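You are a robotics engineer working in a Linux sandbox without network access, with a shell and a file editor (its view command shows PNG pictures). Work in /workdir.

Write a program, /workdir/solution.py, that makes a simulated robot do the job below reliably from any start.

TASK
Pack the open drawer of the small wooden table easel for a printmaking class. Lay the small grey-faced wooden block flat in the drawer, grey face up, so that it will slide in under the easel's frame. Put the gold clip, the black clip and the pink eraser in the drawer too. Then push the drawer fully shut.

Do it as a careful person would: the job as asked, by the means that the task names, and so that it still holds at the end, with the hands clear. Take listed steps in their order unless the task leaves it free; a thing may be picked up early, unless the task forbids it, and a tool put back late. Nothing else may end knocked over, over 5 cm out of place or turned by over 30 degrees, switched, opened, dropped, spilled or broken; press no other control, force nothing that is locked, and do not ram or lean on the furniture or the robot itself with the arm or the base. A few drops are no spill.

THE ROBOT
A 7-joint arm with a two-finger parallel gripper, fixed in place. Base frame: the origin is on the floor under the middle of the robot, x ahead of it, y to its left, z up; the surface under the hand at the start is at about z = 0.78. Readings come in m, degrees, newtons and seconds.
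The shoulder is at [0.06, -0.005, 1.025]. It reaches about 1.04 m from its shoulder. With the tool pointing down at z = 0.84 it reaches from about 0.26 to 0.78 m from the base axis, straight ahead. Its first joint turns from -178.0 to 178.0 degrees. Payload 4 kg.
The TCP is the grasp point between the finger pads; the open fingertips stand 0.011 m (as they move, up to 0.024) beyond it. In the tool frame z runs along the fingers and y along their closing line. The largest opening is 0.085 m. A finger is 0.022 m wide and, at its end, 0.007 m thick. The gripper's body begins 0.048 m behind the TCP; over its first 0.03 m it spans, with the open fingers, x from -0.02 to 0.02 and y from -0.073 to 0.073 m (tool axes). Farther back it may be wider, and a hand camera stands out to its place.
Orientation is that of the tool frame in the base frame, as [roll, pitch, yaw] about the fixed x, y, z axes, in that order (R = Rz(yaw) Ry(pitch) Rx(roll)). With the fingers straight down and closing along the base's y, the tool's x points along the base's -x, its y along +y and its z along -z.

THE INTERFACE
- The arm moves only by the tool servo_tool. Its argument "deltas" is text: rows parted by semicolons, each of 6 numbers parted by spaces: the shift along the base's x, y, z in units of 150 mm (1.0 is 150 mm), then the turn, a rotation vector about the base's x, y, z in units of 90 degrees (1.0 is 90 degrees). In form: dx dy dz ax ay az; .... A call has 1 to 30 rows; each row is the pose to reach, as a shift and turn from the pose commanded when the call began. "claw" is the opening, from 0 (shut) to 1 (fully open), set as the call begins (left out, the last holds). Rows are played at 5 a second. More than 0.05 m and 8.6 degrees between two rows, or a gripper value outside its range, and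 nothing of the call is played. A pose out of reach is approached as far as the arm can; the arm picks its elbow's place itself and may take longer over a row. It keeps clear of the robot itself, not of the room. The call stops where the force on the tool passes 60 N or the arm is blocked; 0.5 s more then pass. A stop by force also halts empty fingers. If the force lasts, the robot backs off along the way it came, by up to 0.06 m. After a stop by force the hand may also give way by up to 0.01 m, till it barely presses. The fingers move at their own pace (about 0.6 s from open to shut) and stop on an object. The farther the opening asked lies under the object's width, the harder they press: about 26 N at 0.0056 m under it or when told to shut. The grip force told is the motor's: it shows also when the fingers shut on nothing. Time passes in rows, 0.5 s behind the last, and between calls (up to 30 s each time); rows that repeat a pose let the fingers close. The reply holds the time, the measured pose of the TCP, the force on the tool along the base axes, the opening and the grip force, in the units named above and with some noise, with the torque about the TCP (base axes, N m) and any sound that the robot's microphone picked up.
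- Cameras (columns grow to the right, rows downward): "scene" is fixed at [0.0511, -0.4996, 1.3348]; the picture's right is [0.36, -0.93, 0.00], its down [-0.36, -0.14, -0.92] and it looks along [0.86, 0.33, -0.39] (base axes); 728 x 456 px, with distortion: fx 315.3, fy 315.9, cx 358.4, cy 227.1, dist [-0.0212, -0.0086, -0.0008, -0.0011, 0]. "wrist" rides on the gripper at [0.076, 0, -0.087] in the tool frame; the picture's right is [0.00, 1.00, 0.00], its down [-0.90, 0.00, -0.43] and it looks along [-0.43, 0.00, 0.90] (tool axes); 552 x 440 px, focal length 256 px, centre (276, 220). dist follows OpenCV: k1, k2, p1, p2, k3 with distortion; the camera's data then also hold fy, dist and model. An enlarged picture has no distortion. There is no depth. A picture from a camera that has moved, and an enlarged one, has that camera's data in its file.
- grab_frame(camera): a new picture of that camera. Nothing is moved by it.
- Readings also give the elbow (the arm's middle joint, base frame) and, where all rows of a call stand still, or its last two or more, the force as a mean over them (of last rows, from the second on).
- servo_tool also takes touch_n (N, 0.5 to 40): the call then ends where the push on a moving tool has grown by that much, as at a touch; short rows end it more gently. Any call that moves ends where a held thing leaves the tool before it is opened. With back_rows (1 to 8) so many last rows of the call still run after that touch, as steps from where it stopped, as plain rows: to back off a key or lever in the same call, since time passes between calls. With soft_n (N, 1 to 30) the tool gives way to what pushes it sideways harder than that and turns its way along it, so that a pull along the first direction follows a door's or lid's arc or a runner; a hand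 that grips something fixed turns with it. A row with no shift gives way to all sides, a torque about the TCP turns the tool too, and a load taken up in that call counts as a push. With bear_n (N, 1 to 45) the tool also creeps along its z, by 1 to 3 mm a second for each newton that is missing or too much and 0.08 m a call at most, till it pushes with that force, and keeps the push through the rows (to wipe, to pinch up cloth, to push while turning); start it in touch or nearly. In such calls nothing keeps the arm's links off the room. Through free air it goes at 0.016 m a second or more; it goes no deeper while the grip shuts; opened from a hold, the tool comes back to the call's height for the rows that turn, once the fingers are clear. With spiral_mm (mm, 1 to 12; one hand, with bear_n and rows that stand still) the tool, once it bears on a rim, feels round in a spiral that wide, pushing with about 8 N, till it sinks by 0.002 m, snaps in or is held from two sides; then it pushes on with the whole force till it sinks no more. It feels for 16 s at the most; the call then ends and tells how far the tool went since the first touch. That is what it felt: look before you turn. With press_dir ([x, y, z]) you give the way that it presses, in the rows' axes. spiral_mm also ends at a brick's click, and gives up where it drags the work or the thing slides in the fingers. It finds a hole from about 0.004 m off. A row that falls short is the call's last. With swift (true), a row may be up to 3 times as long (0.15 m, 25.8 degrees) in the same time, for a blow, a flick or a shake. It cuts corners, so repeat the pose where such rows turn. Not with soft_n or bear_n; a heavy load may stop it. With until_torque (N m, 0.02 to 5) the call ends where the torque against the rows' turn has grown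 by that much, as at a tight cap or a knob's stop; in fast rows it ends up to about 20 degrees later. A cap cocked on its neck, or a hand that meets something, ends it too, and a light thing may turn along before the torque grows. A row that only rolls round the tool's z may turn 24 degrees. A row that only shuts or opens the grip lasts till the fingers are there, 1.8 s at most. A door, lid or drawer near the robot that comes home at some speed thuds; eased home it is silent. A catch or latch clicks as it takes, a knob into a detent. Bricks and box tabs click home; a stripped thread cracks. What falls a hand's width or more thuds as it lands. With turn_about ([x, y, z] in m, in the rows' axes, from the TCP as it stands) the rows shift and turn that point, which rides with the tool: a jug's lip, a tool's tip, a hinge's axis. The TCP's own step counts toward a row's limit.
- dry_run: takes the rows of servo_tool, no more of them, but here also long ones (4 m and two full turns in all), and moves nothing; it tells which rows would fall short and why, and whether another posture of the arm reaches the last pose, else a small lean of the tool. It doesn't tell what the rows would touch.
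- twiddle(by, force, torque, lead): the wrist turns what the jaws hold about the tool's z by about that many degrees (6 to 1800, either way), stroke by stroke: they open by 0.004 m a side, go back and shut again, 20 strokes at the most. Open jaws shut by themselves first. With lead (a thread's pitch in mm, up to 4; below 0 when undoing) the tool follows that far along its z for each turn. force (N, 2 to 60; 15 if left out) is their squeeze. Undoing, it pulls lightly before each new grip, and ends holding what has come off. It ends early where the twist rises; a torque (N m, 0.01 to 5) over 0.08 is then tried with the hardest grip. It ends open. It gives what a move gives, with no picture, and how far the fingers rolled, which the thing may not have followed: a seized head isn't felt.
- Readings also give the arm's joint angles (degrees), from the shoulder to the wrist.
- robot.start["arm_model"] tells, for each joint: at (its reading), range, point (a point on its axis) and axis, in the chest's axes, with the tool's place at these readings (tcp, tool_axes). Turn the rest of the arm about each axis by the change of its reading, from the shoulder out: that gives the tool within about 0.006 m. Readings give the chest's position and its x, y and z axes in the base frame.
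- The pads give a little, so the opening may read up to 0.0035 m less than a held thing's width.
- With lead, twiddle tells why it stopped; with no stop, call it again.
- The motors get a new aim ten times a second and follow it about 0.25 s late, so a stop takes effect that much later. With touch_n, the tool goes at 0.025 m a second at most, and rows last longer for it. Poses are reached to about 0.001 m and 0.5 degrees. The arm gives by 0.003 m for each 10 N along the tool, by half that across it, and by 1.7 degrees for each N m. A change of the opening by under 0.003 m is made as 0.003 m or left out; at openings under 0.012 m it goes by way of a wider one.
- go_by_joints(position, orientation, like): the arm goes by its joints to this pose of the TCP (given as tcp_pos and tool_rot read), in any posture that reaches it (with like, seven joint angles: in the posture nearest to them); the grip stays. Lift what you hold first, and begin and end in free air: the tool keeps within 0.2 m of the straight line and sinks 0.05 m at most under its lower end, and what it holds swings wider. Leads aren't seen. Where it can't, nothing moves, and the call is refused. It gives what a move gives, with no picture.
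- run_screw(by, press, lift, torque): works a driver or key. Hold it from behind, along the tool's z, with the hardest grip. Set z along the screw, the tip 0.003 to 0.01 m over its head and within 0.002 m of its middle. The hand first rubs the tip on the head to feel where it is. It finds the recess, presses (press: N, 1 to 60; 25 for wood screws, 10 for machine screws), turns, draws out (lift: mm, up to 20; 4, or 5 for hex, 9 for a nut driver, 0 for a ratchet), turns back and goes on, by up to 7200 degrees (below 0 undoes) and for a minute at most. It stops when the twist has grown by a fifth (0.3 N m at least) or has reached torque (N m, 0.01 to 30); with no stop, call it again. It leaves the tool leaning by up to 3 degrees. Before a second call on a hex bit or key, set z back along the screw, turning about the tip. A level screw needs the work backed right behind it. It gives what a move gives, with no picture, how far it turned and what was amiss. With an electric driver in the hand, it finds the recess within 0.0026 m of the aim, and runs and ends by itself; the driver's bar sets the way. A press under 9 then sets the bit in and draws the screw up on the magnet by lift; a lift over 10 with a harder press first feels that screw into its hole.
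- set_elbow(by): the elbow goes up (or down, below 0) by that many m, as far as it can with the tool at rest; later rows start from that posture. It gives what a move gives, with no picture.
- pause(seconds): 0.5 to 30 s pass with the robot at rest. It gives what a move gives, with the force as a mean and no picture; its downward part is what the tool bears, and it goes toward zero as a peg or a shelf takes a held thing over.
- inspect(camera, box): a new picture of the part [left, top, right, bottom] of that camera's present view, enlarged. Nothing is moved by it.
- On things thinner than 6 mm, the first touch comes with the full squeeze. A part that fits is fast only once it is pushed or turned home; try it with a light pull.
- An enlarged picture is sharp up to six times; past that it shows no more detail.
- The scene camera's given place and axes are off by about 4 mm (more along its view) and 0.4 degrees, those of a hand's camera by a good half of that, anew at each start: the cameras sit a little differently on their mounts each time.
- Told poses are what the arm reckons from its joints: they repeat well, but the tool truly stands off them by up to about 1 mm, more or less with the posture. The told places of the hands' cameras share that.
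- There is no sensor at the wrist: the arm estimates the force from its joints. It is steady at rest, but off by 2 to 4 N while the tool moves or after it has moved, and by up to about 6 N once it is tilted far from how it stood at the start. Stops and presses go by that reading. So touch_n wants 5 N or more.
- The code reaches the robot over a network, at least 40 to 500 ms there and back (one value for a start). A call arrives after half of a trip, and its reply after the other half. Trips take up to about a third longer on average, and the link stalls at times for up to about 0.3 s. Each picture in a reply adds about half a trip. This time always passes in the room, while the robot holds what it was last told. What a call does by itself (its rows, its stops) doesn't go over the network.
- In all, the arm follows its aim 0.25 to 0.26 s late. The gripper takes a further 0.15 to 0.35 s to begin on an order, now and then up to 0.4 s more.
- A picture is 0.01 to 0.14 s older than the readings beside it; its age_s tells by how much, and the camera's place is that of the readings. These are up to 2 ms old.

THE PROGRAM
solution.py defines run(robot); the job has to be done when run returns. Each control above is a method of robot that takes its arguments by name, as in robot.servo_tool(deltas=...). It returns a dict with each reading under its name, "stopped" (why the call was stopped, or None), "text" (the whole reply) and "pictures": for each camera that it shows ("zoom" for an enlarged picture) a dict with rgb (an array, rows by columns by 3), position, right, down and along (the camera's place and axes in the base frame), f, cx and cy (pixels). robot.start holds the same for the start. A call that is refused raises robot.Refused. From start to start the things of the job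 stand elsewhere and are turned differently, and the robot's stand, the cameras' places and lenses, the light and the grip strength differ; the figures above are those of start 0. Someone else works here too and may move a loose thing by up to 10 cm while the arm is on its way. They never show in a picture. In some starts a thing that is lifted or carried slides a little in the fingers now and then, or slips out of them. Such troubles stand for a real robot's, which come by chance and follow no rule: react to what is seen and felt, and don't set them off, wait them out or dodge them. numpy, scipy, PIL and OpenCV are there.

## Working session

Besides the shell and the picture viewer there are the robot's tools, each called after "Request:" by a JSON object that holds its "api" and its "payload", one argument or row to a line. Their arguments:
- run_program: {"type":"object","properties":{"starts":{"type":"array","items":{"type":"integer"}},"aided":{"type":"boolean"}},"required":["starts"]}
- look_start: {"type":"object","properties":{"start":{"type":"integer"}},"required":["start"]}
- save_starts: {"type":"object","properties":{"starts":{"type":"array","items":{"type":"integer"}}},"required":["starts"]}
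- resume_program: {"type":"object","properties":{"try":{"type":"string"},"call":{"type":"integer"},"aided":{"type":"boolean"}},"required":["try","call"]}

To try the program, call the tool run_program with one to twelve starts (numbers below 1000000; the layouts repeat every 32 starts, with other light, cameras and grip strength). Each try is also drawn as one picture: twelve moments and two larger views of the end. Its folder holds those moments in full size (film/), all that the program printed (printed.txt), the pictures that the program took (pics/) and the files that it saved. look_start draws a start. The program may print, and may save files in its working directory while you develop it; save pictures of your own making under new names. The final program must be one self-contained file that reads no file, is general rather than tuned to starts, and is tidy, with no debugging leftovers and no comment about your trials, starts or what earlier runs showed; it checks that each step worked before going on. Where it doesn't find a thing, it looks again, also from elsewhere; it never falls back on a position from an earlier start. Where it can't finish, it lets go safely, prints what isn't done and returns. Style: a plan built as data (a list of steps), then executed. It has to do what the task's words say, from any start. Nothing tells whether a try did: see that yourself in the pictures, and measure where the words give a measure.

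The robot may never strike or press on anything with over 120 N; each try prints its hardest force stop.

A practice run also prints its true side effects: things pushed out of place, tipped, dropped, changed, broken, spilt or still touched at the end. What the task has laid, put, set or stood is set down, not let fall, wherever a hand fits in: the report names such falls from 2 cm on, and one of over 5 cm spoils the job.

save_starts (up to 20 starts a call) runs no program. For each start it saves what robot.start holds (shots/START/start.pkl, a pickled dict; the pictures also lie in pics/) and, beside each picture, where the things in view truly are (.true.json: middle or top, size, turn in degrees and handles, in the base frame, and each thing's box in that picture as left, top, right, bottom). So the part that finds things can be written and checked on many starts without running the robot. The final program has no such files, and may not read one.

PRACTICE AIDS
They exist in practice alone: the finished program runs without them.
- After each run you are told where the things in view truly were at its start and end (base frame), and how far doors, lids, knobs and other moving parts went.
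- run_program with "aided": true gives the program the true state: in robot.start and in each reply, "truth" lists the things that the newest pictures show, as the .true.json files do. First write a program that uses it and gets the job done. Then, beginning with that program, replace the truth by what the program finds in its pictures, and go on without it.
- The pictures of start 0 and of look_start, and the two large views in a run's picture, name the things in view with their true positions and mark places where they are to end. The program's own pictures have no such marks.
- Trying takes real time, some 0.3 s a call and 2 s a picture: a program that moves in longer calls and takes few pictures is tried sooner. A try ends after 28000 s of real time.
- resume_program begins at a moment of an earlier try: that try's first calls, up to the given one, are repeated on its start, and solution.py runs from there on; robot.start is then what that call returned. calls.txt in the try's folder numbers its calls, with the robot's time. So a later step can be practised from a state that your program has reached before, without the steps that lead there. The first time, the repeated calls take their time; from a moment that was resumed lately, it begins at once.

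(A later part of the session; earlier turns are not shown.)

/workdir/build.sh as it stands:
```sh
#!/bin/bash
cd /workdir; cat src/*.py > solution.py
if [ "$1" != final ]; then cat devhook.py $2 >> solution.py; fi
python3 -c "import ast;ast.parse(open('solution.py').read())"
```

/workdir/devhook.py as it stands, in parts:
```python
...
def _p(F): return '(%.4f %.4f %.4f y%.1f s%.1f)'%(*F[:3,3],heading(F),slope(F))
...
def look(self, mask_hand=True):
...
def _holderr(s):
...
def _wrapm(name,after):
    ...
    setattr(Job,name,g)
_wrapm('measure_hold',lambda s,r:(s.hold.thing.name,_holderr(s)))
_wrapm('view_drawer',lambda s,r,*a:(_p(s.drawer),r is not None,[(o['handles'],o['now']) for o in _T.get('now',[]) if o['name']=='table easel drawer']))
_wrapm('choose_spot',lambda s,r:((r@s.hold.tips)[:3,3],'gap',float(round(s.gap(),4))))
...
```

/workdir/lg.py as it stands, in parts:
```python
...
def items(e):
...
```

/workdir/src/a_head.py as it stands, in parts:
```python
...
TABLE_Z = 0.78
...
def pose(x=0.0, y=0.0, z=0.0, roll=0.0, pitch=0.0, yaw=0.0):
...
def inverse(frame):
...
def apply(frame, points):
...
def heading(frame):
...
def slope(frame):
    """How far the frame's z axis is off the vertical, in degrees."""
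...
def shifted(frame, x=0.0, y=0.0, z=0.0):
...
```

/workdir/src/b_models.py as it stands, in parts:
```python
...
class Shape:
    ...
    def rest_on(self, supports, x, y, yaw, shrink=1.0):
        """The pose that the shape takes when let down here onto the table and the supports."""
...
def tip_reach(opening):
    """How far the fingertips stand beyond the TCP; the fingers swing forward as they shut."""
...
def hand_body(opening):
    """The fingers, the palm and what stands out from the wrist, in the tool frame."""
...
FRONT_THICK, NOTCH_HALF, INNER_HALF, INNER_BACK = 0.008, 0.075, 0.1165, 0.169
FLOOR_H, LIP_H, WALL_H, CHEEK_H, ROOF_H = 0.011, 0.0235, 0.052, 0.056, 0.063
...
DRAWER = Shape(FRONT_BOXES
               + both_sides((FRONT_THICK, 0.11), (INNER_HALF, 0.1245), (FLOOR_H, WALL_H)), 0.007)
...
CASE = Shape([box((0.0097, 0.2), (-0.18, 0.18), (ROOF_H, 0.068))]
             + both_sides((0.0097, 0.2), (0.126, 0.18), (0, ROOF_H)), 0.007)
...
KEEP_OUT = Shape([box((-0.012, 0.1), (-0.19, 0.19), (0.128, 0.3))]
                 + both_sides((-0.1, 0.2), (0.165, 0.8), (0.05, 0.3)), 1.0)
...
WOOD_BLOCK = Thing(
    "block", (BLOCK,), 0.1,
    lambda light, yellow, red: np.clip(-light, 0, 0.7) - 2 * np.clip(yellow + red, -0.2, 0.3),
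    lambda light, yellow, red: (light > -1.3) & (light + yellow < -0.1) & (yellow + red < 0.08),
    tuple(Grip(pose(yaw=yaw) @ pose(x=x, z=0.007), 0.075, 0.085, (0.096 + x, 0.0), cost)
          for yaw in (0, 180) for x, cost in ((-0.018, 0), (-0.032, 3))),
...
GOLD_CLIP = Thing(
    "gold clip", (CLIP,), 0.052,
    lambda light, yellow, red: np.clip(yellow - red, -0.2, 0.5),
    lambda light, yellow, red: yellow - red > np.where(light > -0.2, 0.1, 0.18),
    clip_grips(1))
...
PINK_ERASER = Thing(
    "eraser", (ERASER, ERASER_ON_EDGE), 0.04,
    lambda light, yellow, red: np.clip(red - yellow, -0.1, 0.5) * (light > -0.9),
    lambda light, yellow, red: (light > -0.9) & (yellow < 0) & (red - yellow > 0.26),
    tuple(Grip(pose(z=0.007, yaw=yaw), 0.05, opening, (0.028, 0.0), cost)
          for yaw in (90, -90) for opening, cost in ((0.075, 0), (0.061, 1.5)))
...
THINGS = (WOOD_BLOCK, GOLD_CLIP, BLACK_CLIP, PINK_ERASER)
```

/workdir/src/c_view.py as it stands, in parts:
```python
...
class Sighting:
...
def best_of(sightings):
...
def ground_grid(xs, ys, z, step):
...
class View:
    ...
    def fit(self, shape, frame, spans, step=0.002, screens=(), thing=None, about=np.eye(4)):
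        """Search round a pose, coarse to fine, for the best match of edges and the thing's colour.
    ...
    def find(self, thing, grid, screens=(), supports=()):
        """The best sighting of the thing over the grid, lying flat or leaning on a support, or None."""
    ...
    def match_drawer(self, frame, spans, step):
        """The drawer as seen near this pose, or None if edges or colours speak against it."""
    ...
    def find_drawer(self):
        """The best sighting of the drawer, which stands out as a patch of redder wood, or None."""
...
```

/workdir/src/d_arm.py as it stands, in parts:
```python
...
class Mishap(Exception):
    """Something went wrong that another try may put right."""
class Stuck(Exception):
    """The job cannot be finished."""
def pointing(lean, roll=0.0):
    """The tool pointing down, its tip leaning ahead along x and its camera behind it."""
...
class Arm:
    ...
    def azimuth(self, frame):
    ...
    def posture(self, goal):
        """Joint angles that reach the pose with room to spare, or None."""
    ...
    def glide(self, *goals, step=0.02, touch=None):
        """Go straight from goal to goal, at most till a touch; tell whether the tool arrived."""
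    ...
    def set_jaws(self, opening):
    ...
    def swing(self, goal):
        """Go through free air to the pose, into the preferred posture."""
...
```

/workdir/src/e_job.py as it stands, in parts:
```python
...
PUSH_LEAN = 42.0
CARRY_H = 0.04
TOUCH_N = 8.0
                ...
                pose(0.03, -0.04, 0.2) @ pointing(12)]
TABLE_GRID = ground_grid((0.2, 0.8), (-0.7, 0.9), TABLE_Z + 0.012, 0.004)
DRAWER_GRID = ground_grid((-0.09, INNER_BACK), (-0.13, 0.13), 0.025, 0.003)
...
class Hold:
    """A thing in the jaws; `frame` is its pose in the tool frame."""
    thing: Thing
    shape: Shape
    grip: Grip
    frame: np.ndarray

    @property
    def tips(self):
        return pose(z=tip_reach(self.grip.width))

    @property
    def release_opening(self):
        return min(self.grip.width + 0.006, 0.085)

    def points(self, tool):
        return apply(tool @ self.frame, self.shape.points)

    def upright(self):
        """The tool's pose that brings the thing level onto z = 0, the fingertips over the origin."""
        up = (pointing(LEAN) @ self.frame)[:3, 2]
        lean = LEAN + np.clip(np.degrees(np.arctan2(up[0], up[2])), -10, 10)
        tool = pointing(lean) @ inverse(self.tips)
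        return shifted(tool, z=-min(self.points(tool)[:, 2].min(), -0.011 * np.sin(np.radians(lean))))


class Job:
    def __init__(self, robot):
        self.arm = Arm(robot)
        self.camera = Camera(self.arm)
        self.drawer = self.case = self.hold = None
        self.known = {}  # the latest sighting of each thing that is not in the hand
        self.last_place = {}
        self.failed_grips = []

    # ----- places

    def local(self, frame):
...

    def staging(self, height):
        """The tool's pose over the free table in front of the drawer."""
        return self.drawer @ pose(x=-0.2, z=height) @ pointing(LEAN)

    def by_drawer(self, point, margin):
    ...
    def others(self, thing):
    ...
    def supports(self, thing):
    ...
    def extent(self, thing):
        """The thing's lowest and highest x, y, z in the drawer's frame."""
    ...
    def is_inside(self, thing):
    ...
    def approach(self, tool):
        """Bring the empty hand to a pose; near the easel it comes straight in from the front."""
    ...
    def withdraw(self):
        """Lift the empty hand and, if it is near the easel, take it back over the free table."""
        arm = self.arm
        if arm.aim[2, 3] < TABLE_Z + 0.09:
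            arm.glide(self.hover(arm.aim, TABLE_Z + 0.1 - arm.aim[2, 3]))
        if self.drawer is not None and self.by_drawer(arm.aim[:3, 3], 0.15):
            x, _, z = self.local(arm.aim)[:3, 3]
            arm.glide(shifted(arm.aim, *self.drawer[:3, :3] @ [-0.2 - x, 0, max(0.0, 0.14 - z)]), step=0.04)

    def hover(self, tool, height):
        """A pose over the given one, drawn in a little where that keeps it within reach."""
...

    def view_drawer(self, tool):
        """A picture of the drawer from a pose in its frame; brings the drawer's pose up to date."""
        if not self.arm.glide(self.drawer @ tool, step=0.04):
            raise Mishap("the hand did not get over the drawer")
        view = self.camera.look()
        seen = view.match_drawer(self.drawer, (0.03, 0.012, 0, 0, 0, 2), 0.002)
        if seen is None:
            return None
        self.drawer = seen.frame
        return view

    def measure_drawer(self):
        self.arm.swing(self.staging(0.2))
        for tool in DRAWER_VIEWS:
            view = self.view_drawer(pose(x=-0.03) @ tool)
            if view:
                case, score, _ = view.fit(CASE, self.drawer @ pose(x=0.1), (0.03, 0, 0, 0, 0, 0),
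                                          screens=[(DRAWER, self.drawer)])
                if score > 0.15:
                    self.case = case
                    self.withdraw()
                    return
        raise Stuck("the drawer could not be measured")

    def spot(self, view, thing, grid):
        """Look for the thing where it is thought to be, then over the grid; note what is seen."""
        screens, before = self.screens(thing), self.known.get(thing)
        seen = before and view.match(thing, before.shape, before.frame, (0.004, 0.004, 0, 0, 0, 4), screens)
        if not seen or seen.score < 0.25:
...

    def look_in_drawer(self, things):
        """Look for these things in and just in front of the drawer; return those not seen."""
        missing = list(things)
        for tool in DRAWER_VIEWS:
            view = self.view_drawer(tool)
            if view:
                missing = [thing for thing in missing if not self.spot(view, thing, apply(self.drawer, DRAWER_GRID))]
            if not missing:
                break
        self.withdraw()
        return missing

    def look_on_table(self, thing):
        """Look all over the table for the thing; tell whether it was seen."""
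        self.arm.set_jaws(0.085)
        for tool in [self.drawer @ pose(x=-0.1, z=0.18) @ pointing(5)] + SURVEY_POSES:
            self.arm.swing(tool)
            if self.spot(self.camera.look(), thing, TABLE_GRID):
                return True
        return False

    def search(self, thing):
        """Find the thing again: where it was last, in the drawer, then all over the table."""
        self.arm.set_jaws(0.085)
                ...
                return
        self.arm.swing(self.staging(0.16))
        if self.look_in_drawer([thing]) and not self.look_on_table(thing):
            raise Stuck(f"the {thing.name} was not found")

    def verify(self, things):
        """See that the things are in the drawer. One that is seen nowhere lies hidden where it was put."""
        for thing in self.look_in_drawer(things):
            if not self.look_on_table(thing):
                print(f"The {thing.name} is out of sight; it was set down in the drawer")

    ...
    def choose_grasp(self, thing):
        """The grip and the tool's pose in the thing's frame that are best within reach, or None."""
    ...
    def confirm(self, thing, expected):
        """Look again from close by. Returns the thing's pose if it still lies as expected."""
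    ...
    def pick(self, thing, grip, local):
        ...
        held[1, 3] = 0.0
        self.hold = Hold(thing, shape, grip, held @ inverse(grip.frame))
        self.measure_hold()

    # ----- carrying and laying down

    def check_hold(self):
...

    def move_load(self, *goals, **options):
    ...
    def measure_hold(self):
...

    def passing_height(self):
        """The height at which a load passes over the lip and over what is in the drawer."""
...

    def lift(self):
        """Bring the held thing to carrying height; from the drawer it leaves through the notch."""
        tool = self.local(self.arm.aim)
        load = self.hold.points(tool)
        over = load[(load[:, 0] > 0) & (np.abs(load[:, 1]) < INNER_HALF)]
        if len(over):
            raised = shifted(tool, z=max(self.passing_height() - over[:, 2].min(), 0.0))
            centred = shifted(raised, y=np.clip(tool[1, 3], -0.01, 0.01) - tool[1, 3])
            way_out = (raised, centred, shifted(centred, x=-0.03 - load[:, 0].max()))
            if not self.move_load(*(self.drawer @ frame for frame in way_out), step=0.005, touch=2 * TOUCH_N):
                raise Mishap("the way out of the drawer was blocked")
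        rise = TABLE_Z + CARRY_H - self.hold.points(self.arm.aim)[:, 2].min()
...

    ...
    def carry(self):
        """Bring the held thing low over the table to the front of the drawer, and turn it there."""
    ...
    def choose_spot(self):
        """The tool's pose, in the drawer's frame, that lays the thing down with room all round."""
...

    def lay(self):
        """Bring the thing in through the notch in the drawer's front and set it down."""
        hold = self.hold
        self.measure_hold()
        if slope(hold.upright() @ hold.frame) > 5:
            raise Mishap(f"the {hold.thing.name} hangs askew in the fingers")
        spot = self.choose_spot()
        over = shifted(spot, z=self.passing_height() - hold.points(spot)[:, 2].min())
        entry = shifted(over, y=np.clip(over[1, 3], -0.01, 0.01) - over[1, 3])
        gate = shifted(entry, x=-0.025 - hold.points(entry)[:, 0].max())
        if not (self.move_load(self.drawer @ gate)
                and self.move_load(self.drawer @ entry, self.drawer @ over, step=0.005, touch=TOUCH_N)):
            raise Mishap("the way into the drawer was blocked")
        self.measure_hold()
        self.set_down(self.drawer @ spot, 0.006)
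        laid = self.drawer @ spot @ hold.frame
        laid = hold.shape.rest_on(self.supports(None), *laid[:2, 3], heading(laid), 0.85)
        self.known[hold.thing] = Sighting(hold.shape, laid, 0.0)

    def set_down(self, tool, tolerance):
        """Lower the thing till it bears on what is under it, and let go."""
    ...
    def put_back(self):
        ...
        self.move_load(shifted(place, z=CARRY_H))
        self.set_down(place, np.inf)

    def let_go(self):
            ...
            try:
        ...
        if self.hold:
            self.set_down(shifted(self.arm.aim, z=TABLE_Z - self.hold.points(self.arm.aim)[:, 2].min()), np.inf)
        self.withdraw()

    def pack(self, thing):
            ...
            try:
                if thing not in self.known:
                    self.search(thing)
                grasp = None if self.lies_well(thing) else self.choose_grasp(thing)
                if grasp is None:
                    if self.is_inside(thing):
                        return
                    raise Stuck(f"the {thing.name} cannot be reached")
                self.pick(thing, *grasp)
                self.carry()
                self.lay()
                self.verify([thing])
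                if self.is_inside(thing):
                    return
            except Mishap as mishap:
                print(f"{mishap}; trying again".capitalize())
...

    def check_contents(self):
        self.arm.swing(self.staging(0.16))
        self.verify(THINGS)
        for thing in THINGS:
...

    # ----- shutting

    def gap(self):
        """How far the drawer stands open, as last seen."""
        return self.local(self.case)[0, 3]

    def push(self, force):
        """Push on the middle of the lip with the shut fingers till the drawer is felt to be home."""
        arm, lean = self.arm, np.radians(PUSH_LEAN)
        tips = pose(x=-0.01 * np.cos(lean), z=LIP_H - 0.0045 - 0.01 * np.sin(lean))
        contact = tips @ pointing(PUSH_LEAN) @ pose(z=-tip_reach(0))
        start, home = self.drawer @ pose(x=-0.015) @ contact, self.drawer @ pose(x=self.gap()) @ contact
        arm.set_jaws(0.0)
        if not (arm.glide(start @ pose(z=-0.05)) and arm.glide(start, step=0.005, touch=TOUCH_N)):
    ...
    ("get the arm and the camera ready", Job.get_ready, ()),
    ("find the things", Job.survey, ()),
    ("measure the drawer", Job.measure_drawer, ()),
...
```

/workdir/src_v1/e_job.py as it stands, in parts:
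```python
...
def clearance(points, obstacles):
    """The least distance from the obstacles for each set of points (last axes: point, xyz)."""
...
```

```bash
cd /workdir && rm -rf src_v2 && cp -r src src_v2 && cat > patch1.py <<'EOF'
import re
p='src/e_job.py';s=open(p).read()
def rep(a,b,n=1):
    global s
    assert s.count(a)>=1,a
    s=s.replace(a,b) if n==0 else s.replace(a,b,n)
def repf(name,new):
    """replace a whole method"""
    global s
    m=re.search(r'    def %s\(self.*?(?=\n    def |\n    # -----|\n\n\n|\n    @)'%name,s,re.S);assert m,name
    s=s[:m.start()]+new.strip('\n')+('\n' if m.group().endswith('\n') else '')+s[m.end():]
a=s.index('CARRY_H = 0.04');b=s.index('TABLE_GRID')
s=s[:a]+'''CARRY_H = 0.044
TOUCH_N = 8.0
TRIES = 12
SURE = 0.3  # a sighting with this score needs no second opinion
LEAST_GAP = 0.1  # the drawer has to stand this far open for packing
SURVEY_POSES = [pose(x, y, z) @ pointing(lean) for x, y, z, lean in (
    (0.48, 0.0, 1.08, 10), (0.44, 0.42, 1.10, 5), (0.34, 0.25, 1.06, -8),
    (0.35, -0.2, 1.06, -8), (0.44, -0.3, 1.10, 5), (0.52, -0.35, 1.00, 5),
    (0.52, 0.15, 1.00, 0), (0.54, 0.45, 1.00, 10), (0.38, 0.55, 1.00, 5))]
DRAWER_VIEWS = [pose(x, y, z) @ pointing(lean) for x, y, z, lean in (  # in the easel's frame
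    (-0.09, 0, 0.17, 15), (-0.14, 0.03, 0.13, 28), (-0.08, -0.04, 0.2, 12))]
'''+s[b:]
rep("TABLE_GRID = ground_grid((0.2, 0.8),","TABLE_GRID = ground_grid((0.18, 0.78),")
rep('''    frame: np.ndarray

    @property
    def tips''','''    frame: np.ndarray
    first_seen: Sighting = None  # how the hand camera saw it at the start, in the tool frame

    @property
    def tips''')
rep('''        self.failed_grips = []

''','''        self.failed_grips = []
        self.drawer_in_doubt = False

''')
rep('''    def staging(self, height):''','''    def gap(self):
        """How far the drawer stands open, as last seen."""
        return self.local(self.case)[0, 3]

    def note_drawer(self, frame):
        """Take in the drawer's new pose; what lies in it has gone along."""
        for thing in filter(self.is_inside, self.known):
            self.known[thing].frame = frame @ self.local(self.known[thing].frame)
        self.drawer = frame

    def staging(self, height):''')
rep('''    def gap(self):
        """How far the drawer stands open, as last seen."""
        return self.local(self.case)[0, 3]

    def push''','''    def push''')
repf('survey','''
    def survey(self, things=THINGS):
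        """Look over the table till the drawer and these things have been seen beyond doubt."""
        self.arm.set_jaws(0.085)
        found = dict.fromkeys(things)
        for tool in filter(lambda tool: self.arm.posture(tool) is not None, SURVEY_POSES):
            self.arm.swing(tool)
            view = self.camera.look()
            if self.drawer is None:
                drawer = view.find_drawer()
                self.drawer = drawer and drawer.frame
            for thing in things:
                found[thing] = best_of([found[thing], view.find(thing, TABLE_GRID)])
            if self.drawer is not None and all(seen and seen.score > SURE for seen in found.values()):
                break
        if self.drawer is None:
            raise Stuck("the drawer was not found")
        return {thing: seen for thing, seen in found.items() if seen}

    def find_things(self):
        self.known = self.survey()
''')
repf('view_drawer','''
    def view_drawer(self, tool):
        """A picture of the drawer from a pose in the easel's frame; brings its pose up to date."""
        if not self.arm.glide(self.case @ tool, step=0.04):
            raise Mishap("the hand did not get over the drawer")
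        view = self.camera.look()
        fits = [view.fit(DRAWER, self.drawer @ pose(x=self.gap() - gap), (0.02, 0.004, 0, 0, 0, 1),
                         screens=[(CASE, self.case)]) for gap in (0.11, 0.08, 0.05, 0.02)]
        frame, score, _ = max(fits, key=lambda fit: fit[1])
        if score > 0.25:
            self.note_drawer(frame)
            self.drawer_in_doubt = False
        return view
''')
repf('measure_drawer','''
    def measure_drawer(self):
        """Measure the drawer and the easel behind it from close by."""
        self.arm.swing(self.staging(0.2))
        for tool in DRAWER_VIEWS:
            self.arm.glide(self.drawer @ pose(x=0.08) @ tool, step=0.04)
            view = self.camera.look()
            drawer = view.match_drawer(self.drawer, (0.03, 0.012, 0, 0, 0, 2), 0.002)
            if drawer:
                case, score, _ = view.fit(CASE, drawer.frame @ pose(x=0.1), (0.03, 0, 0, 0, 0, 0),
                                          screens=[(DRAWER, drawer.frame)])
                if score > 0.15:
                    self.drawer, self.case = drawer.frame, case
                    self.withdraw()
                    return
        raise Stuck("the drawer could not be measured")
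''')
repf('look_in_drawer','''
    def look_in_drawer(self, things):
        """Look for these things in and just in front of the drawer; return those not seen."""
        if not self.by_drawer(self.arm.aim[:3, 3], 0.05):
            self.arm.swing(self.staging(0.16))
        missing = list(things)
        for tool in DRAWER_VIEWS:
            view = self.view_drawer(tool)
            if self.gap() < LEAST_GAP:
                self.reopen()
                view = self.view_drawer(tool)
            grid = apply(self.drawer, DRAWER_GRID)
            missing = [thing for thing in missing if not self.spot(view, thing, grid)]
            if not missing and not self.drawer_in_doubt:
                break
        self.withdraw()
        return missing
''')
repf('look_on_table','''
    def look_on_table(self, thing, least_score):
        """Look before the drawer and all over the table for the thing; tell whether it was seen."""
        self.arm.set_jaws(0.085)
        self.arm.swing(self.drawer @ pose(x=-0.1, z=0.18) @ pointing(5))
        seen = self.camera.look().find(thing, TABLE_GRID, self.screens(thing), self.supports(thing))
        if not seen or seen.score < SURE:
            seen = best_of([seen, self.survey([thing]).get(thing)])
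        if not seen or seen.score < least_score:
            return False
        self.known[thing] = seen
        return True
''')
rep('''        self.arm.swing(self.staging(0.16))
        if self.look_in_drawer([thing]) and not self.look_on_table(thing):''','''        if self.look_in_drawer([thing]) and not self.look_on_table(thing, 0.0):''')
rep("if not self.look_on_table(thing):\n                print","if not self.look_on_table(thing, 0.8 * SURE):\n                print")
rep('''        self.hold = Hold(thing, shape, grip, held @ inverse(grip.frame))
        self.measure_hold()''','''        self.hold = Hold(thing, shape, grip, held @ inverse(grip.frame))
        self.hold.first_seen = self.see_hold(self.hold.frame, (0.004, 0.001, 0.004, 0, 2, 0))''')
repf('measure_hold','''
    def see_hold(self, frame, spans):
        """The held thing as seen near this pose in the tool frame."""
        view, shape = self.camera.look(), self.hold.shape
        seen, score, _ = view.fit(shape, view.tool @ frame, spans, 0.001, self.screens(None)[:2],
                                  about=inverse(frame) @ self.hold.tips)
        return Sighting(shape, inverse(view.tool) @ seen, score)

    def has_slid(self):
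        """Whether the held thing's edges have left their places in the hand camera's picture."""
        first = self.hold.first_seen
        return self.see_hold(first.frame, (0.001, 0, 0.001, 0, 0, 0)).score < 0.6 * first.score
''')
repf('passing_height','''
    def way_in(self, tool):
        """Poses that lead the load through the notch in the drawer's front to over this pose."""
        tool = self.local(tool)
        load = self.hold.points(tool)
        tops = [self.extent(thing)[1][2] for thing in self.known if self.is_inside(thing)]
        height = max([LIP_H + 0.002] + tops) + 0.008
        over = shifted(tool, z=max(height - load[:, 2].min(), 0))
        centred = shifted(over, y=np.clip(tool[1, 3], -0.01, 0.01) - tool[1, 3])
        # Over the lip the load is carried higher than it may be under the easel.
        high = shifted(centred, x=min(self.gap() - 0.03 - load[:, 0].max(), 0),
                       z=max(CARRY_H - self.hold.points(over)[:, 2].min(), 0))
        gate = shifted(high, x=-0.025 - self.hold.points(high)[:, 0].max())
        return [self.drawer @ frame for frame in (gate, high, centred, over)]
''')
repf('lift','''
    def lift(self):
        """Bring the held thing to carrying height; from the drawer it leaves through the notch."""
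        x, y, _ = self.hold.points(self.local(self.arm.aim)).T
        if ((x > 0) & (np.abs(y) < INNER_HALF)).any():
            self.drawer_in_doubt = True
            if not self.move_load(*self.way_in(self.arm.aim)[::-1], step=0.005, touch=2 * TOUCH_N):
                raise Mishap("the way out of the drawer was blocked")
        rise = TABLE_Z + CARRY_H - self.hold.points(self.arm.aim)[:, 2].min()
        self.move_load(self.hover(self.arm.aim, rise), step=0.01)
''')
repf('lay','''
    def lay(self):
        """Bring the thing in through the notch in the drawer's front and set it down."""
        hold = self.hold
        if slope(hold.upright() @ hold.frame) > 5:
            raise Mishap(f"the {hold.thing.name} hangs askew in the fingers")
        spot = self.drawer @ self.choose_spot()
        gate, *way = self.way_in(spot)
        if not self.move_load(gate):
            raise Mishap("the hand did not get to the drawer")
        if self.has_slid():
            raise Mishap(f"the {hold.thing.name} has slid in the fingers")
        self.drawer_in_doubt = True
        if not self.move_load(*way, step=0.005, touch=TOUCH_N):
            raise Mishap("the way into the drawer was blocked")
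        self.set_down(spot)
        laid = spot @ hold.frame
        laid = hold.shape.rest_on(self.supports(None), *laid[:2, 3], heading(laid), 0.85)
        self.known[hold.thing] = Sighting(hold.shape, laid, 0.0)
''')
repf('set_down','''
    def set_down(self, tool):
        """Lower the thing till it bears on what is under it, and let go."""
        self.move_load(shifted(tool, z=-0.001), step=0.003, touch=TOUCH_N)
        self.arm.set_jaws(self.hold.release_opening)
        self.hold = None
        self.arm.glide(shifted(self.arm.aim, z=0.03), step=0.01)
''')
rep("self.set_down(place, np.inf)","self.set_down(place)")
rep("[:, 2].min()), np.inf)","[:, 2].min()))")
rep('''                if thing not in self.known:
                    self.search(thing)
''','''                if thing not in self.known:
                    self.search(thing)
                if self.drawer_in_doubt:
                    self.look_in_drawer([])
''')
rep('''        self.arm.swing(self.staging(0.16))
        self.verify(THINGS)''','''        self.verify(THINGS)''')
rep('# ----- shutting','# ----- moving the drawer')
rep('''    def push(self, force):''','''    def nudging(self, x, y, z):
        """The tool's pose that has the lowest edge of the shut fingertips here in the drawer's frame."""
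        return self.drawer @ pose(x, y, z) @ pointing(PUSH_LEAN) @ pose(x=-0.011, z=-tip_reach(0))

    def reopen(self):
        """Hook the shut fingertips behind the lip and draw the drawer out again."""
        arm, hand = self.arm, hand_body(0).points
        obstacles = self.others(None) + [(CASE, self.case)]
        hook = max((self.nudging(FRONT_THICK + 0.008, y, LIP_H - 0.006) for y in (0, 0.03, -0.03, 0.05, -0.05)),
                   key=lambda tool: min(clearance(apply(tool, hand), obstacles), 0.004))
        over, ahead = shifted(hook, z=0.012), self.drawer[:3, 0]
        self.withdraw()
        arm.set_jaws(0.0)
        arm.glide(shifted(over, *(-0.06 * ahead + [0, 0, 0.02])), step=0.03)
        if arm.glide(over, step=0.005, touch=TOUCH_N):
            arm.glide(hook, step=0.003, touch=TOUCH_N)
            arm.glide(shifted(arm.aim, *((self.gap() - LEAST_GAP - 0.013) * ahead)), step=0.004, touch=3 * TOUCH_N)
        arm.glide(shifted(arm.aim, z=0.012))
        arm.glide(shifted(arm.aim, *(-0.06 * ahead + [0, 0, 0.06])))
        arm.set_jaws(0.085)

    def push(self, force):''')
rep('''        arm, lean = self.arm, np.radians(PUSH_LEAN)
        tips = pose(x=-0.01 * np.cos(lean), z=LIP_H - 0.0045 - 0.01 * np.sin(lean))
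        contact = tips @ pointing(PUSH_LEAN) @ pose(z=-tip_reach(0))
        start, home = self.drawer @ pose(x=-0.015) @ contact, self.drawer @ pose(x=self.gap()) @ contact
''','''        arm = self.arm
        start, home = (self.nudging(x - 0.0156, 0, 0.005) for x in (-0.015, self.gap()))
''')
rep('("find the things", Job.survey, ())','("find the things", Job.find_things, ())')
open(p,'w').write(s)
EOF
python3 patch1.py && python3 - <<'EOF'
import os;os.chdir('/workdir')
from dev import *
lean=np.radians(42)
tips = pose(x=-0.01 * np.cos(lean), z=LIP_H - 0.0045 - 0.01 * np.sin(lean))
print(tips @ pointing(PUSH_LEAN) @ pose(z=-tip_reach(0)))
print(pose(-0.0156,0,0.005)@pointing(PUSH_LEAN) @ pose(x=-0.011, z=-tip_reach(0)))
print(pose(-0.0156,0,0.005)@pointing(PUSH_LEAN) @ pose(x=0.011, z=-tip_reach(0)))
EOF
```

```text
[[-0.7431  0.      0.6691 -0.0236]
 [ 0.      1.      0.     -0.    ]
 [-0.6691  0.     -0.7431  0.0303]
 [ 0.      0.      0.      1.    ]]
[[-0.7431  0.      0.6691 -0.0236]
 [ 0.      1.      0.     -0.    ]
 [-0.6691  0.     -0.7431  0.0304]
 [ 0.      0.      0.      1.    ]]
[[-0.7431  0.      0.6691 -0.04  ]
 [ 0.      1.      0.     -0.    ]
 [-0.6691  0.     -0.7431  0.0156]
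 [ 0.      0.      0.      1.    ]]
```

```bash
cd /workdir && python3 - <<'EOF'
from dev import *
hand=hand_body(0).points
for lean in(42,46,50):
  for x,z in((.016,.0175),(.016,.0295),(.015,.0185),(.015,.027)):
    t=pose(x,0,z)@pointing(lean) @ pose(x=-0.011, z=-tip_reach(0));p=apply(t,hand)
    print(lean,x,z,'case %.4f keep %.4f front %.4f low %.4f'%(clearance(p,[(CASE,np.eye(4))]),clearance(p,[(KEEP_OUT,np.eye(4))]),clearance(p,[(DRAWER,np.eye(4))]),p[p[:,0]<-.02][:,2].min()))
EOF
grep -n "def look_in_drawer" -A22 src/e_job.py | head -5
```

```text
42 0.016 0.0175 case -0.0021 keep -0.0095 front 0.0040 low 0.0367
42 0.016 0.0295 case -0.0004 keep -0.0115 front 0.0100 low 0.0487
42 0.015 0.0185 case -0.0014 keep -0.0105 front 0.0040 low 0.0377
42 0.015 0.027 case -0.0006 keep -0.0105 front 0.0078 low 0.0462
46 0.016 0.0175 case 0.0009 keep -0.0031 front 0.0034 low 0.0273
46 0.016 0.0295 case 0.0011 keep -0.0031 front 0.0100 low 0.0393
46 0.015 0.0185 case 0.0019 keep -0.0021 front 0.0038 low 0.0283
46 0.015 0.027 case 0.0021 keep -0.0021 front 0.0076 low 0.0368
50 0.016 0.0175 case 0.0042 keep 0.0051 front 0.0027 low 0.0178
50 0.016 0.0295 case 0.0022 keep 0.0051 front 0.0100 low 0.0298
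50 0.015 0.0185 case 0.0052 keep 0.0061 front 0.0036 low 0.0188
50 0.015 0.027 case 0.0047 keep 0.0061 front 0.0073 low 0.0273
202:    def look_in_drawer(self, things):
203-        """Look for these things in and just in front of the drawer; return those not seen."""
204-        if not self.by_drawer(self.arm.aim[:3, 3], 0.05):
205-            self.arm.swing(self.staging(0.16))
206-        missing = list(things)
```

```bash
cd /workdir && cat > ed.py <<'EOF'
import re
class Src:
    def __init__(s,p): s.p='/workdir/src/'+p; s.s=open(s.p).read()
    def rep(s,a,b):
        assert s.s.count(a)==1,(s.s.count(a),a)
        s.s=s.s.replace(a,b)
    def repf(s,name,new):
        m=re.search(r'    def %s\(self.*?(?=\n    def |\n    # -----|\n\n\n|\n    @|\Z)'%name,s.s,re.S);assert m,name
        s.s=s.s[:m.start()]+new.strip('\n')+('\n' if m.group().endswith('\n') else '')+s.s[m.end():]
    def save(s): open(s.p,'w').write(s.s)
EOF
python3 - <<'EOF'
from ed import *
e=Src('e_job.py')
e.repf('nudging','''
    def nudging(self, x, y, z, lean=PUSH_LEAN):
        """The tool's pose that has the lowest edge of the shut fingertips here in the drawer's frame."""
        return self.drawer @ pose(x, y, z) @ pointing(lean) @ pose(x=-0.011, z=-tip_reach(0))
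''')
e.repf('reopen','''
    def reopen(self):
        """Hook the shut fingertips behind the lip and draw the drawer out again."""
        arm, ahead = self.arm, self.drawer[:3, 0]
        pull = (self.gap() - LEAST_GAP - 0.013) * ahead
        obstacles = self.others(None) + [(CASE, self.case), (KEEP_OUT, self.case)]

        def room(tool):
            hand = apply(tool, hand_body(0).points)
            return min(clearance(hand, obstacles), clearance(hand + pull, obstacles), 0.004)

        hook = max((self.nudging(FRONT_THICK + 0.007, y, LIP_H - 0.005, lean)
                    for lean in (PUSH_LEAN, 50) for y in (0, 0.03, -0.03, 0.055, -0.055)), key=room)
        over = shifted(hook, z=0.009)
        self.withdraw()
        arm.set_jaws(0.0)
        arm.glide(shifted(over, *(-0.06 * ahead + [0, 0, 0.03])), step=0.03)
        if arm.glide(over, step=0.005, touch=TOUCH_N):
            arm.glide(hook, step=0.003, touch=TOUCH_N)
            arm.glide(shifted(arm.aim, *pull), step=0.004, touch=3 * TOUCH_N)
        arm.glide(shifted(arm.aim, z=0.009), shifted(arm.aim, *(-0.06 * ahead + [0, 0, 0.07])))
        arm.set_jaws(0.085)
''')
e.save()
EOF
cat > t11.py <<'EOF'
from dev import *
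import time
class Rb: pass
rng=np.random.default_rng(int(sys.argv[1]))
r=Rb();r.start=pickle.load(open(f'shots/{sys.argv[1]}/start.pkl','rb'));j=Job(r)
j.drawer=pose(.7168,-.015,.78);j.case=j.drawer@pose(x=.11)
print(j.arm.side)
for th,ys in((WOOD_BLOCK,np.arange(-.24,.3,.06)),(GOLD_CLIP,np.arange(0,.85,.08)),(PINK_ERASER,np.arange(-.56,.1,.08))):
    print(th.name,np.round(ys,2))
    for x in np.arange(.2,.72,.05):
        row=[]
        for y in ys:
            n=0
            for yaw in range(0,180,45):
                j.known={th:Sighting(th.shapes[0],pose(x,y,.78,yaw=yaw),1)}
                n+=j.choose_grasp(th) is None
            row.append(n)
        print('%.2f'%x,row,flush=True)
EOF
(timeout 560 python3 t11.py 0 > o0.txt &  timeout 560 python3 t11.py 1 > o1.txt; wait); paste o0.txt o1.txt
```

```text
1	-1
block [-0.24 -0.18 -0.12 -0.06  0.    0.06  0.12  0.18  0.24  0.3 ]	block [-0.24 -0.18 -0.12 -0.06  0.    0.06  0.12  0.18  0.24  0.3 ]
0.20 [0, 0, 0, 0, 0, 0, 0, 0, 0, 0]	0.20 [0, 0, 0, 0, 0, 0, 0, 0, 0, 0]
0.25 [0, 0, 0, 0, 0, 0, 0, 0, 0, 0]	0.25 [0, 0, 0, 0, 0, 0, 0, 0, 0, 0]
0.30 [0, 0, 0, 0, 0, 0, 0, 0, 0, 0]	0.30 [0, 0, 0, 0, 0, 0, 0, 0, 0, 0]
0.35 [0, 0, 0, 0, 0, 0, 0, 0, 0, 0]	0.35 [0, 0, 0, 0, 0, 0, 0, 0, 0, 0]
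0.40 [0, 0, 0, 0, 0, 0, 0, 0, 0, 0]	0.40 [0, 0, 0, 0, 0, 0, 0, 0, 0, 0]
0.45 [0, 0, 0, 0, 0, 0, 0, 0, 0, 0]	0.45 [0, 0, 0, 0, 0, 0, 0, 0, 0, 0]
0.50 [0, 0, 0, 0, 0, 0, 0, 0, 0, 0]	0.50 [0, 0, 0, 0, 0, 0, 0, 0, 0, 0]
0.55 [0, 0, 0, 0, 0, 0, 0, 0, 0, 0]	0.55 [0, 0, 0, 0, 0, 0, 0, 0, 0, 0]
0.60 [0, 0, 0, 0, 0, 0, 0, 0, 0, 0]	0.60 [0, 0, 0, 0, 0, 0, 0, 0, 0, 0]
0.65 [0, 0, 0, 0, 0, 0, 0, 0, 0, 0]	0.65 [0, 0, 0, 0, 0, 0, 0, 0, 0, 0]
0.70 [1, 0, 0, 0, 0, 0, 0, 1, 1, 1]	0.70 [1, 0, 0, 0, 0, 0, 0, 1, 1, 1]
gold clip [0.   0.08 0.16 0.24 0.32 0.4  0.48 0.56 0.64 0.72 0.8 ]	gold clip [0.   0.08 0.16 0.24 0.32 0.4  0.48 0.56 0.64 0.72 0.8 ]
0.20 [0, 0, 0, 0, 0, 0, 0, 0, 0, 0, 0]	0.20 [0, 0, 0, 0, 0, 0, 0, 0, 0, 0, 0]
0.25 [0, 0, 0, 0, 0, 0, 0, 0, 0, 0, 0]	0.25 [0, 0, 0, 0, 0, 0, 0, 0, 0, 0, 0]
0.30 [0, 0, 0, 0, 0, 0, 0, 0, 0, 0, 0]	0.30 [0, 0, 0, 0, 0, 0, 0, 0, 0, 0, 0]
0.35 [0, 0, 0, 0, 0, 0, 0, 0, 0, 0, 0]	0.35 [0, 0, 0, 0, 0, 0, 0, 0, 0, 0, 0]
0.40 [0, 0, 0, 0, 0, 0, 0, 0, 0, 0, 0]	0.40 [0, 0, 0, 0, 0, 0, 0, 0, 0, 0, 0]
0.45 [0, 0, 0, 0, 0, 0, 0, 0, 0, 0, 2]	0.45 [0, 0, 0, 0, 0, 0, 0, 0, 0, 0, 2]
0.50 [0, 0, 0, 0, 0, 0, 0, 0, 0, 0, 2]	0.50 [0, 0, 0, 0, 0, 0, 0, 0, 0, 0, 2]
0.55 [0, 0, 0, 0, 0, 0, 0, 0, 0, 1, 3]	0.55 [0, 0, 0, 0, 0, 0, 0, 0, 0, 1, 3]
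0.60 [0, 0, 0, 0, 0, 0, 0, 0, 1, 1, 4]	0.60 [0, 0, 0, 0, 0, 0, 0, 0, 1, 1, 4]
0.65 [0, 0, 0, 0, 0, 0, 0, 0, 1, 3, 4]	0.65 [0, 0, 0, 0, 0, 0, 0, 0, 1, 3, 4]
0.70 [2, 2, 1, 2, 2, 2, 2, 2, 2, 4, 4]	0.70 [2, 2, 1, 2, 2, 2, 2, 2, 2, 4, 4]
eraser [-0.56 -0.48 -0.4  -0.32 -0.24 -0.16 -0.08  0.    0.08]	eraser [-0.56 -0.48 -0.4  -0.32 -0.24 -0.16 -0.08  0.    0.08]
0.20 [0, 0, 0, 0, 0, 0, 0, 0, 0]	0.20 [0, 0, 0, 0, 0, 0, 0, 0, 0]
0.25 [0, 0, 0, 0, 0, 0, 0, 0, 0]	0.25 [0, 0, 0, 0, 0, 0, 0, 0, 0]
0.30 [0, 0, 0, 0, 0, 0, 0, 0, 0]	0.30 [0, 0, 0, 0, 0, 0, 0, 0, 0]
0.35 [0, 0, 0, 0, 0, 0, 0, 0, 0]	0.35 [0, 0, 0, 0, 0, 0, 0, 0, 0]
0.40 [0, 0, 0, 0, 0, 0, 0, 0, 0]	0.40 [0, 0, 0, 0, 0, 0, 0, 0, 0]
0.45 [0, 0, 0, 0, 0, 0, 0, 0, 0]	0.45 [0, 0, 0, 0, 0, 0, 0, 0, 0]
0.50 [0, 0, 0, 0, 0, 0, 0, 0, 0]	0.50 [0, 0, 0, 0, 0, 0, 0, 0, 0]
0.55 [0, 0, 0, 0, 0, 0, 0, 0, 0]	0.55 [0, 0, 0, 0, 0, 0, 0, 0, 0]
0.60 [0, 0, 0, 0, 0, 0, 0, 0, 0]	0.60 [0, 0, 0, 0, 0, 0, 0, 0, 0]
0.65 [0, 0, 0, 0, 0, 0, 0, 0, 0]	0.65 [0, 0, 0, 0, 0, 0, 0, 0, 0]
0.70 [1, 0, 0, 0, 0, 1, 2, 2, 2]	0.70 [1, 0, 0, 0, 0, 1, 2, 2, 2]
```

```bash
cd /workdir && python3 - <<'EOF'
from ed import *
e=Src('e_job.py')
e.rep('''    # ----- carrying and laying down
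''','''    def drag(self, thing):
        """Draw a thing that the fingers cannot get round toward the free table, pressing on its top."""
        arm, seen = self.arm, self.known[thing]
        top = apply(seen.frame, seen.shape.skin[-12:].mean(0))
        tools = [pose(*top, yaw=yaw) @ pointing(lean) @ LOWEST_EDGE
                 for lean in (LEAN, PUSH_LEAN, 10) for yaw in (0, arm.azimuth(seen.frame))]
        tools = [tool for tool in tools if arm.posture(tool) is not None
                 and arm.posture(self.hover(tool, 0.1)) is not None
                 and clearance(apply(tool, hand_body(0).points), self.screens(thing) + [(KEEP_OUT, self.case)]) > 0]
        if not tools:
            raise Stuck(f"the {thing.name} cannot be reached")
        self.approach(self.hover(tools[0], 0.1))
        self.confirm(thing, seen.frame)
        del self.known[thing]
        way = self.staging(0)[:2, 3] - top[:2]
        arm.set_jaws(0.0)
        arm.glide(shifted(tools[0], z=0.015), step=0.01, touch=TOUCH_N)
        arm.glide(shifted(tools[0], z=-0.008), step=0.001, touch=5.0)
        arm.glide(shifted(arm.aim, *(0.05 * way / np.linalg.norm(way)), -0.001), step=0.004, touch=2 * TOUCH_N)
        self.withdraw()

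    # ----- carrying and laying down
''')
e.rep('''                if grasp is None:
                    if self.is_inside(thing):
                        return
                    raise Stuck(f"the {thing.name} cannot be reached")
                self.pick(thing, *grasp)
                self.carry()
                self.lay()
                self.verify([thing])
                if self.is_inside(thing):
                    return
''','''                if grasp:
                    self.pick(thing, *grasp)
                    self.carry()
                    self.lay()
                    self.verify([thing])
                if self.is_inside(thing):
                    return
                if not grasp:
                    self.drag(thing)
''')
e.rep("pointing(lean) @ pose(x=-0.011, z=-tip_reach(0))","pointing(lean) @ LOWEST_EDGE")
e.rep("CARRY_H = 0.044\n","LOWEST_EDGE = pose(x=-0.011, z=-tip_reach(0))  # the TCP, from the edge of the shut, leaning fingertips\nCARRY_H = 0.044\n")
e.save()
s=open('devhook.py').read()
s=s.replace("_wrapm('measure_hold',lambda s,r:(s.hold.thing.name,_holderr(s)))","_wrapm('see_hold',lambda s,r,*a:(s.hold.thing.name,round(r.score,2),_holderr(s)))")
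s=s.replace("(_p(s.drawer),r is not None,","(_p(s.drawer),round(s.gap(),4),s.drawer_in_doubt,")
open('devhook.py','w').write(s)
EOF
cat > x_survey.py <<'EOF'
SURE=9
PLAN=PLAN[:3]
EOF
./build.sh dev x_survey.py; grep -n "must_lie_flat" src/*.py
```

```text
src/b_models.py:171:    must_lie_flat: bool = False
src/b_models.py:191:    must_lie_flat=True)
```

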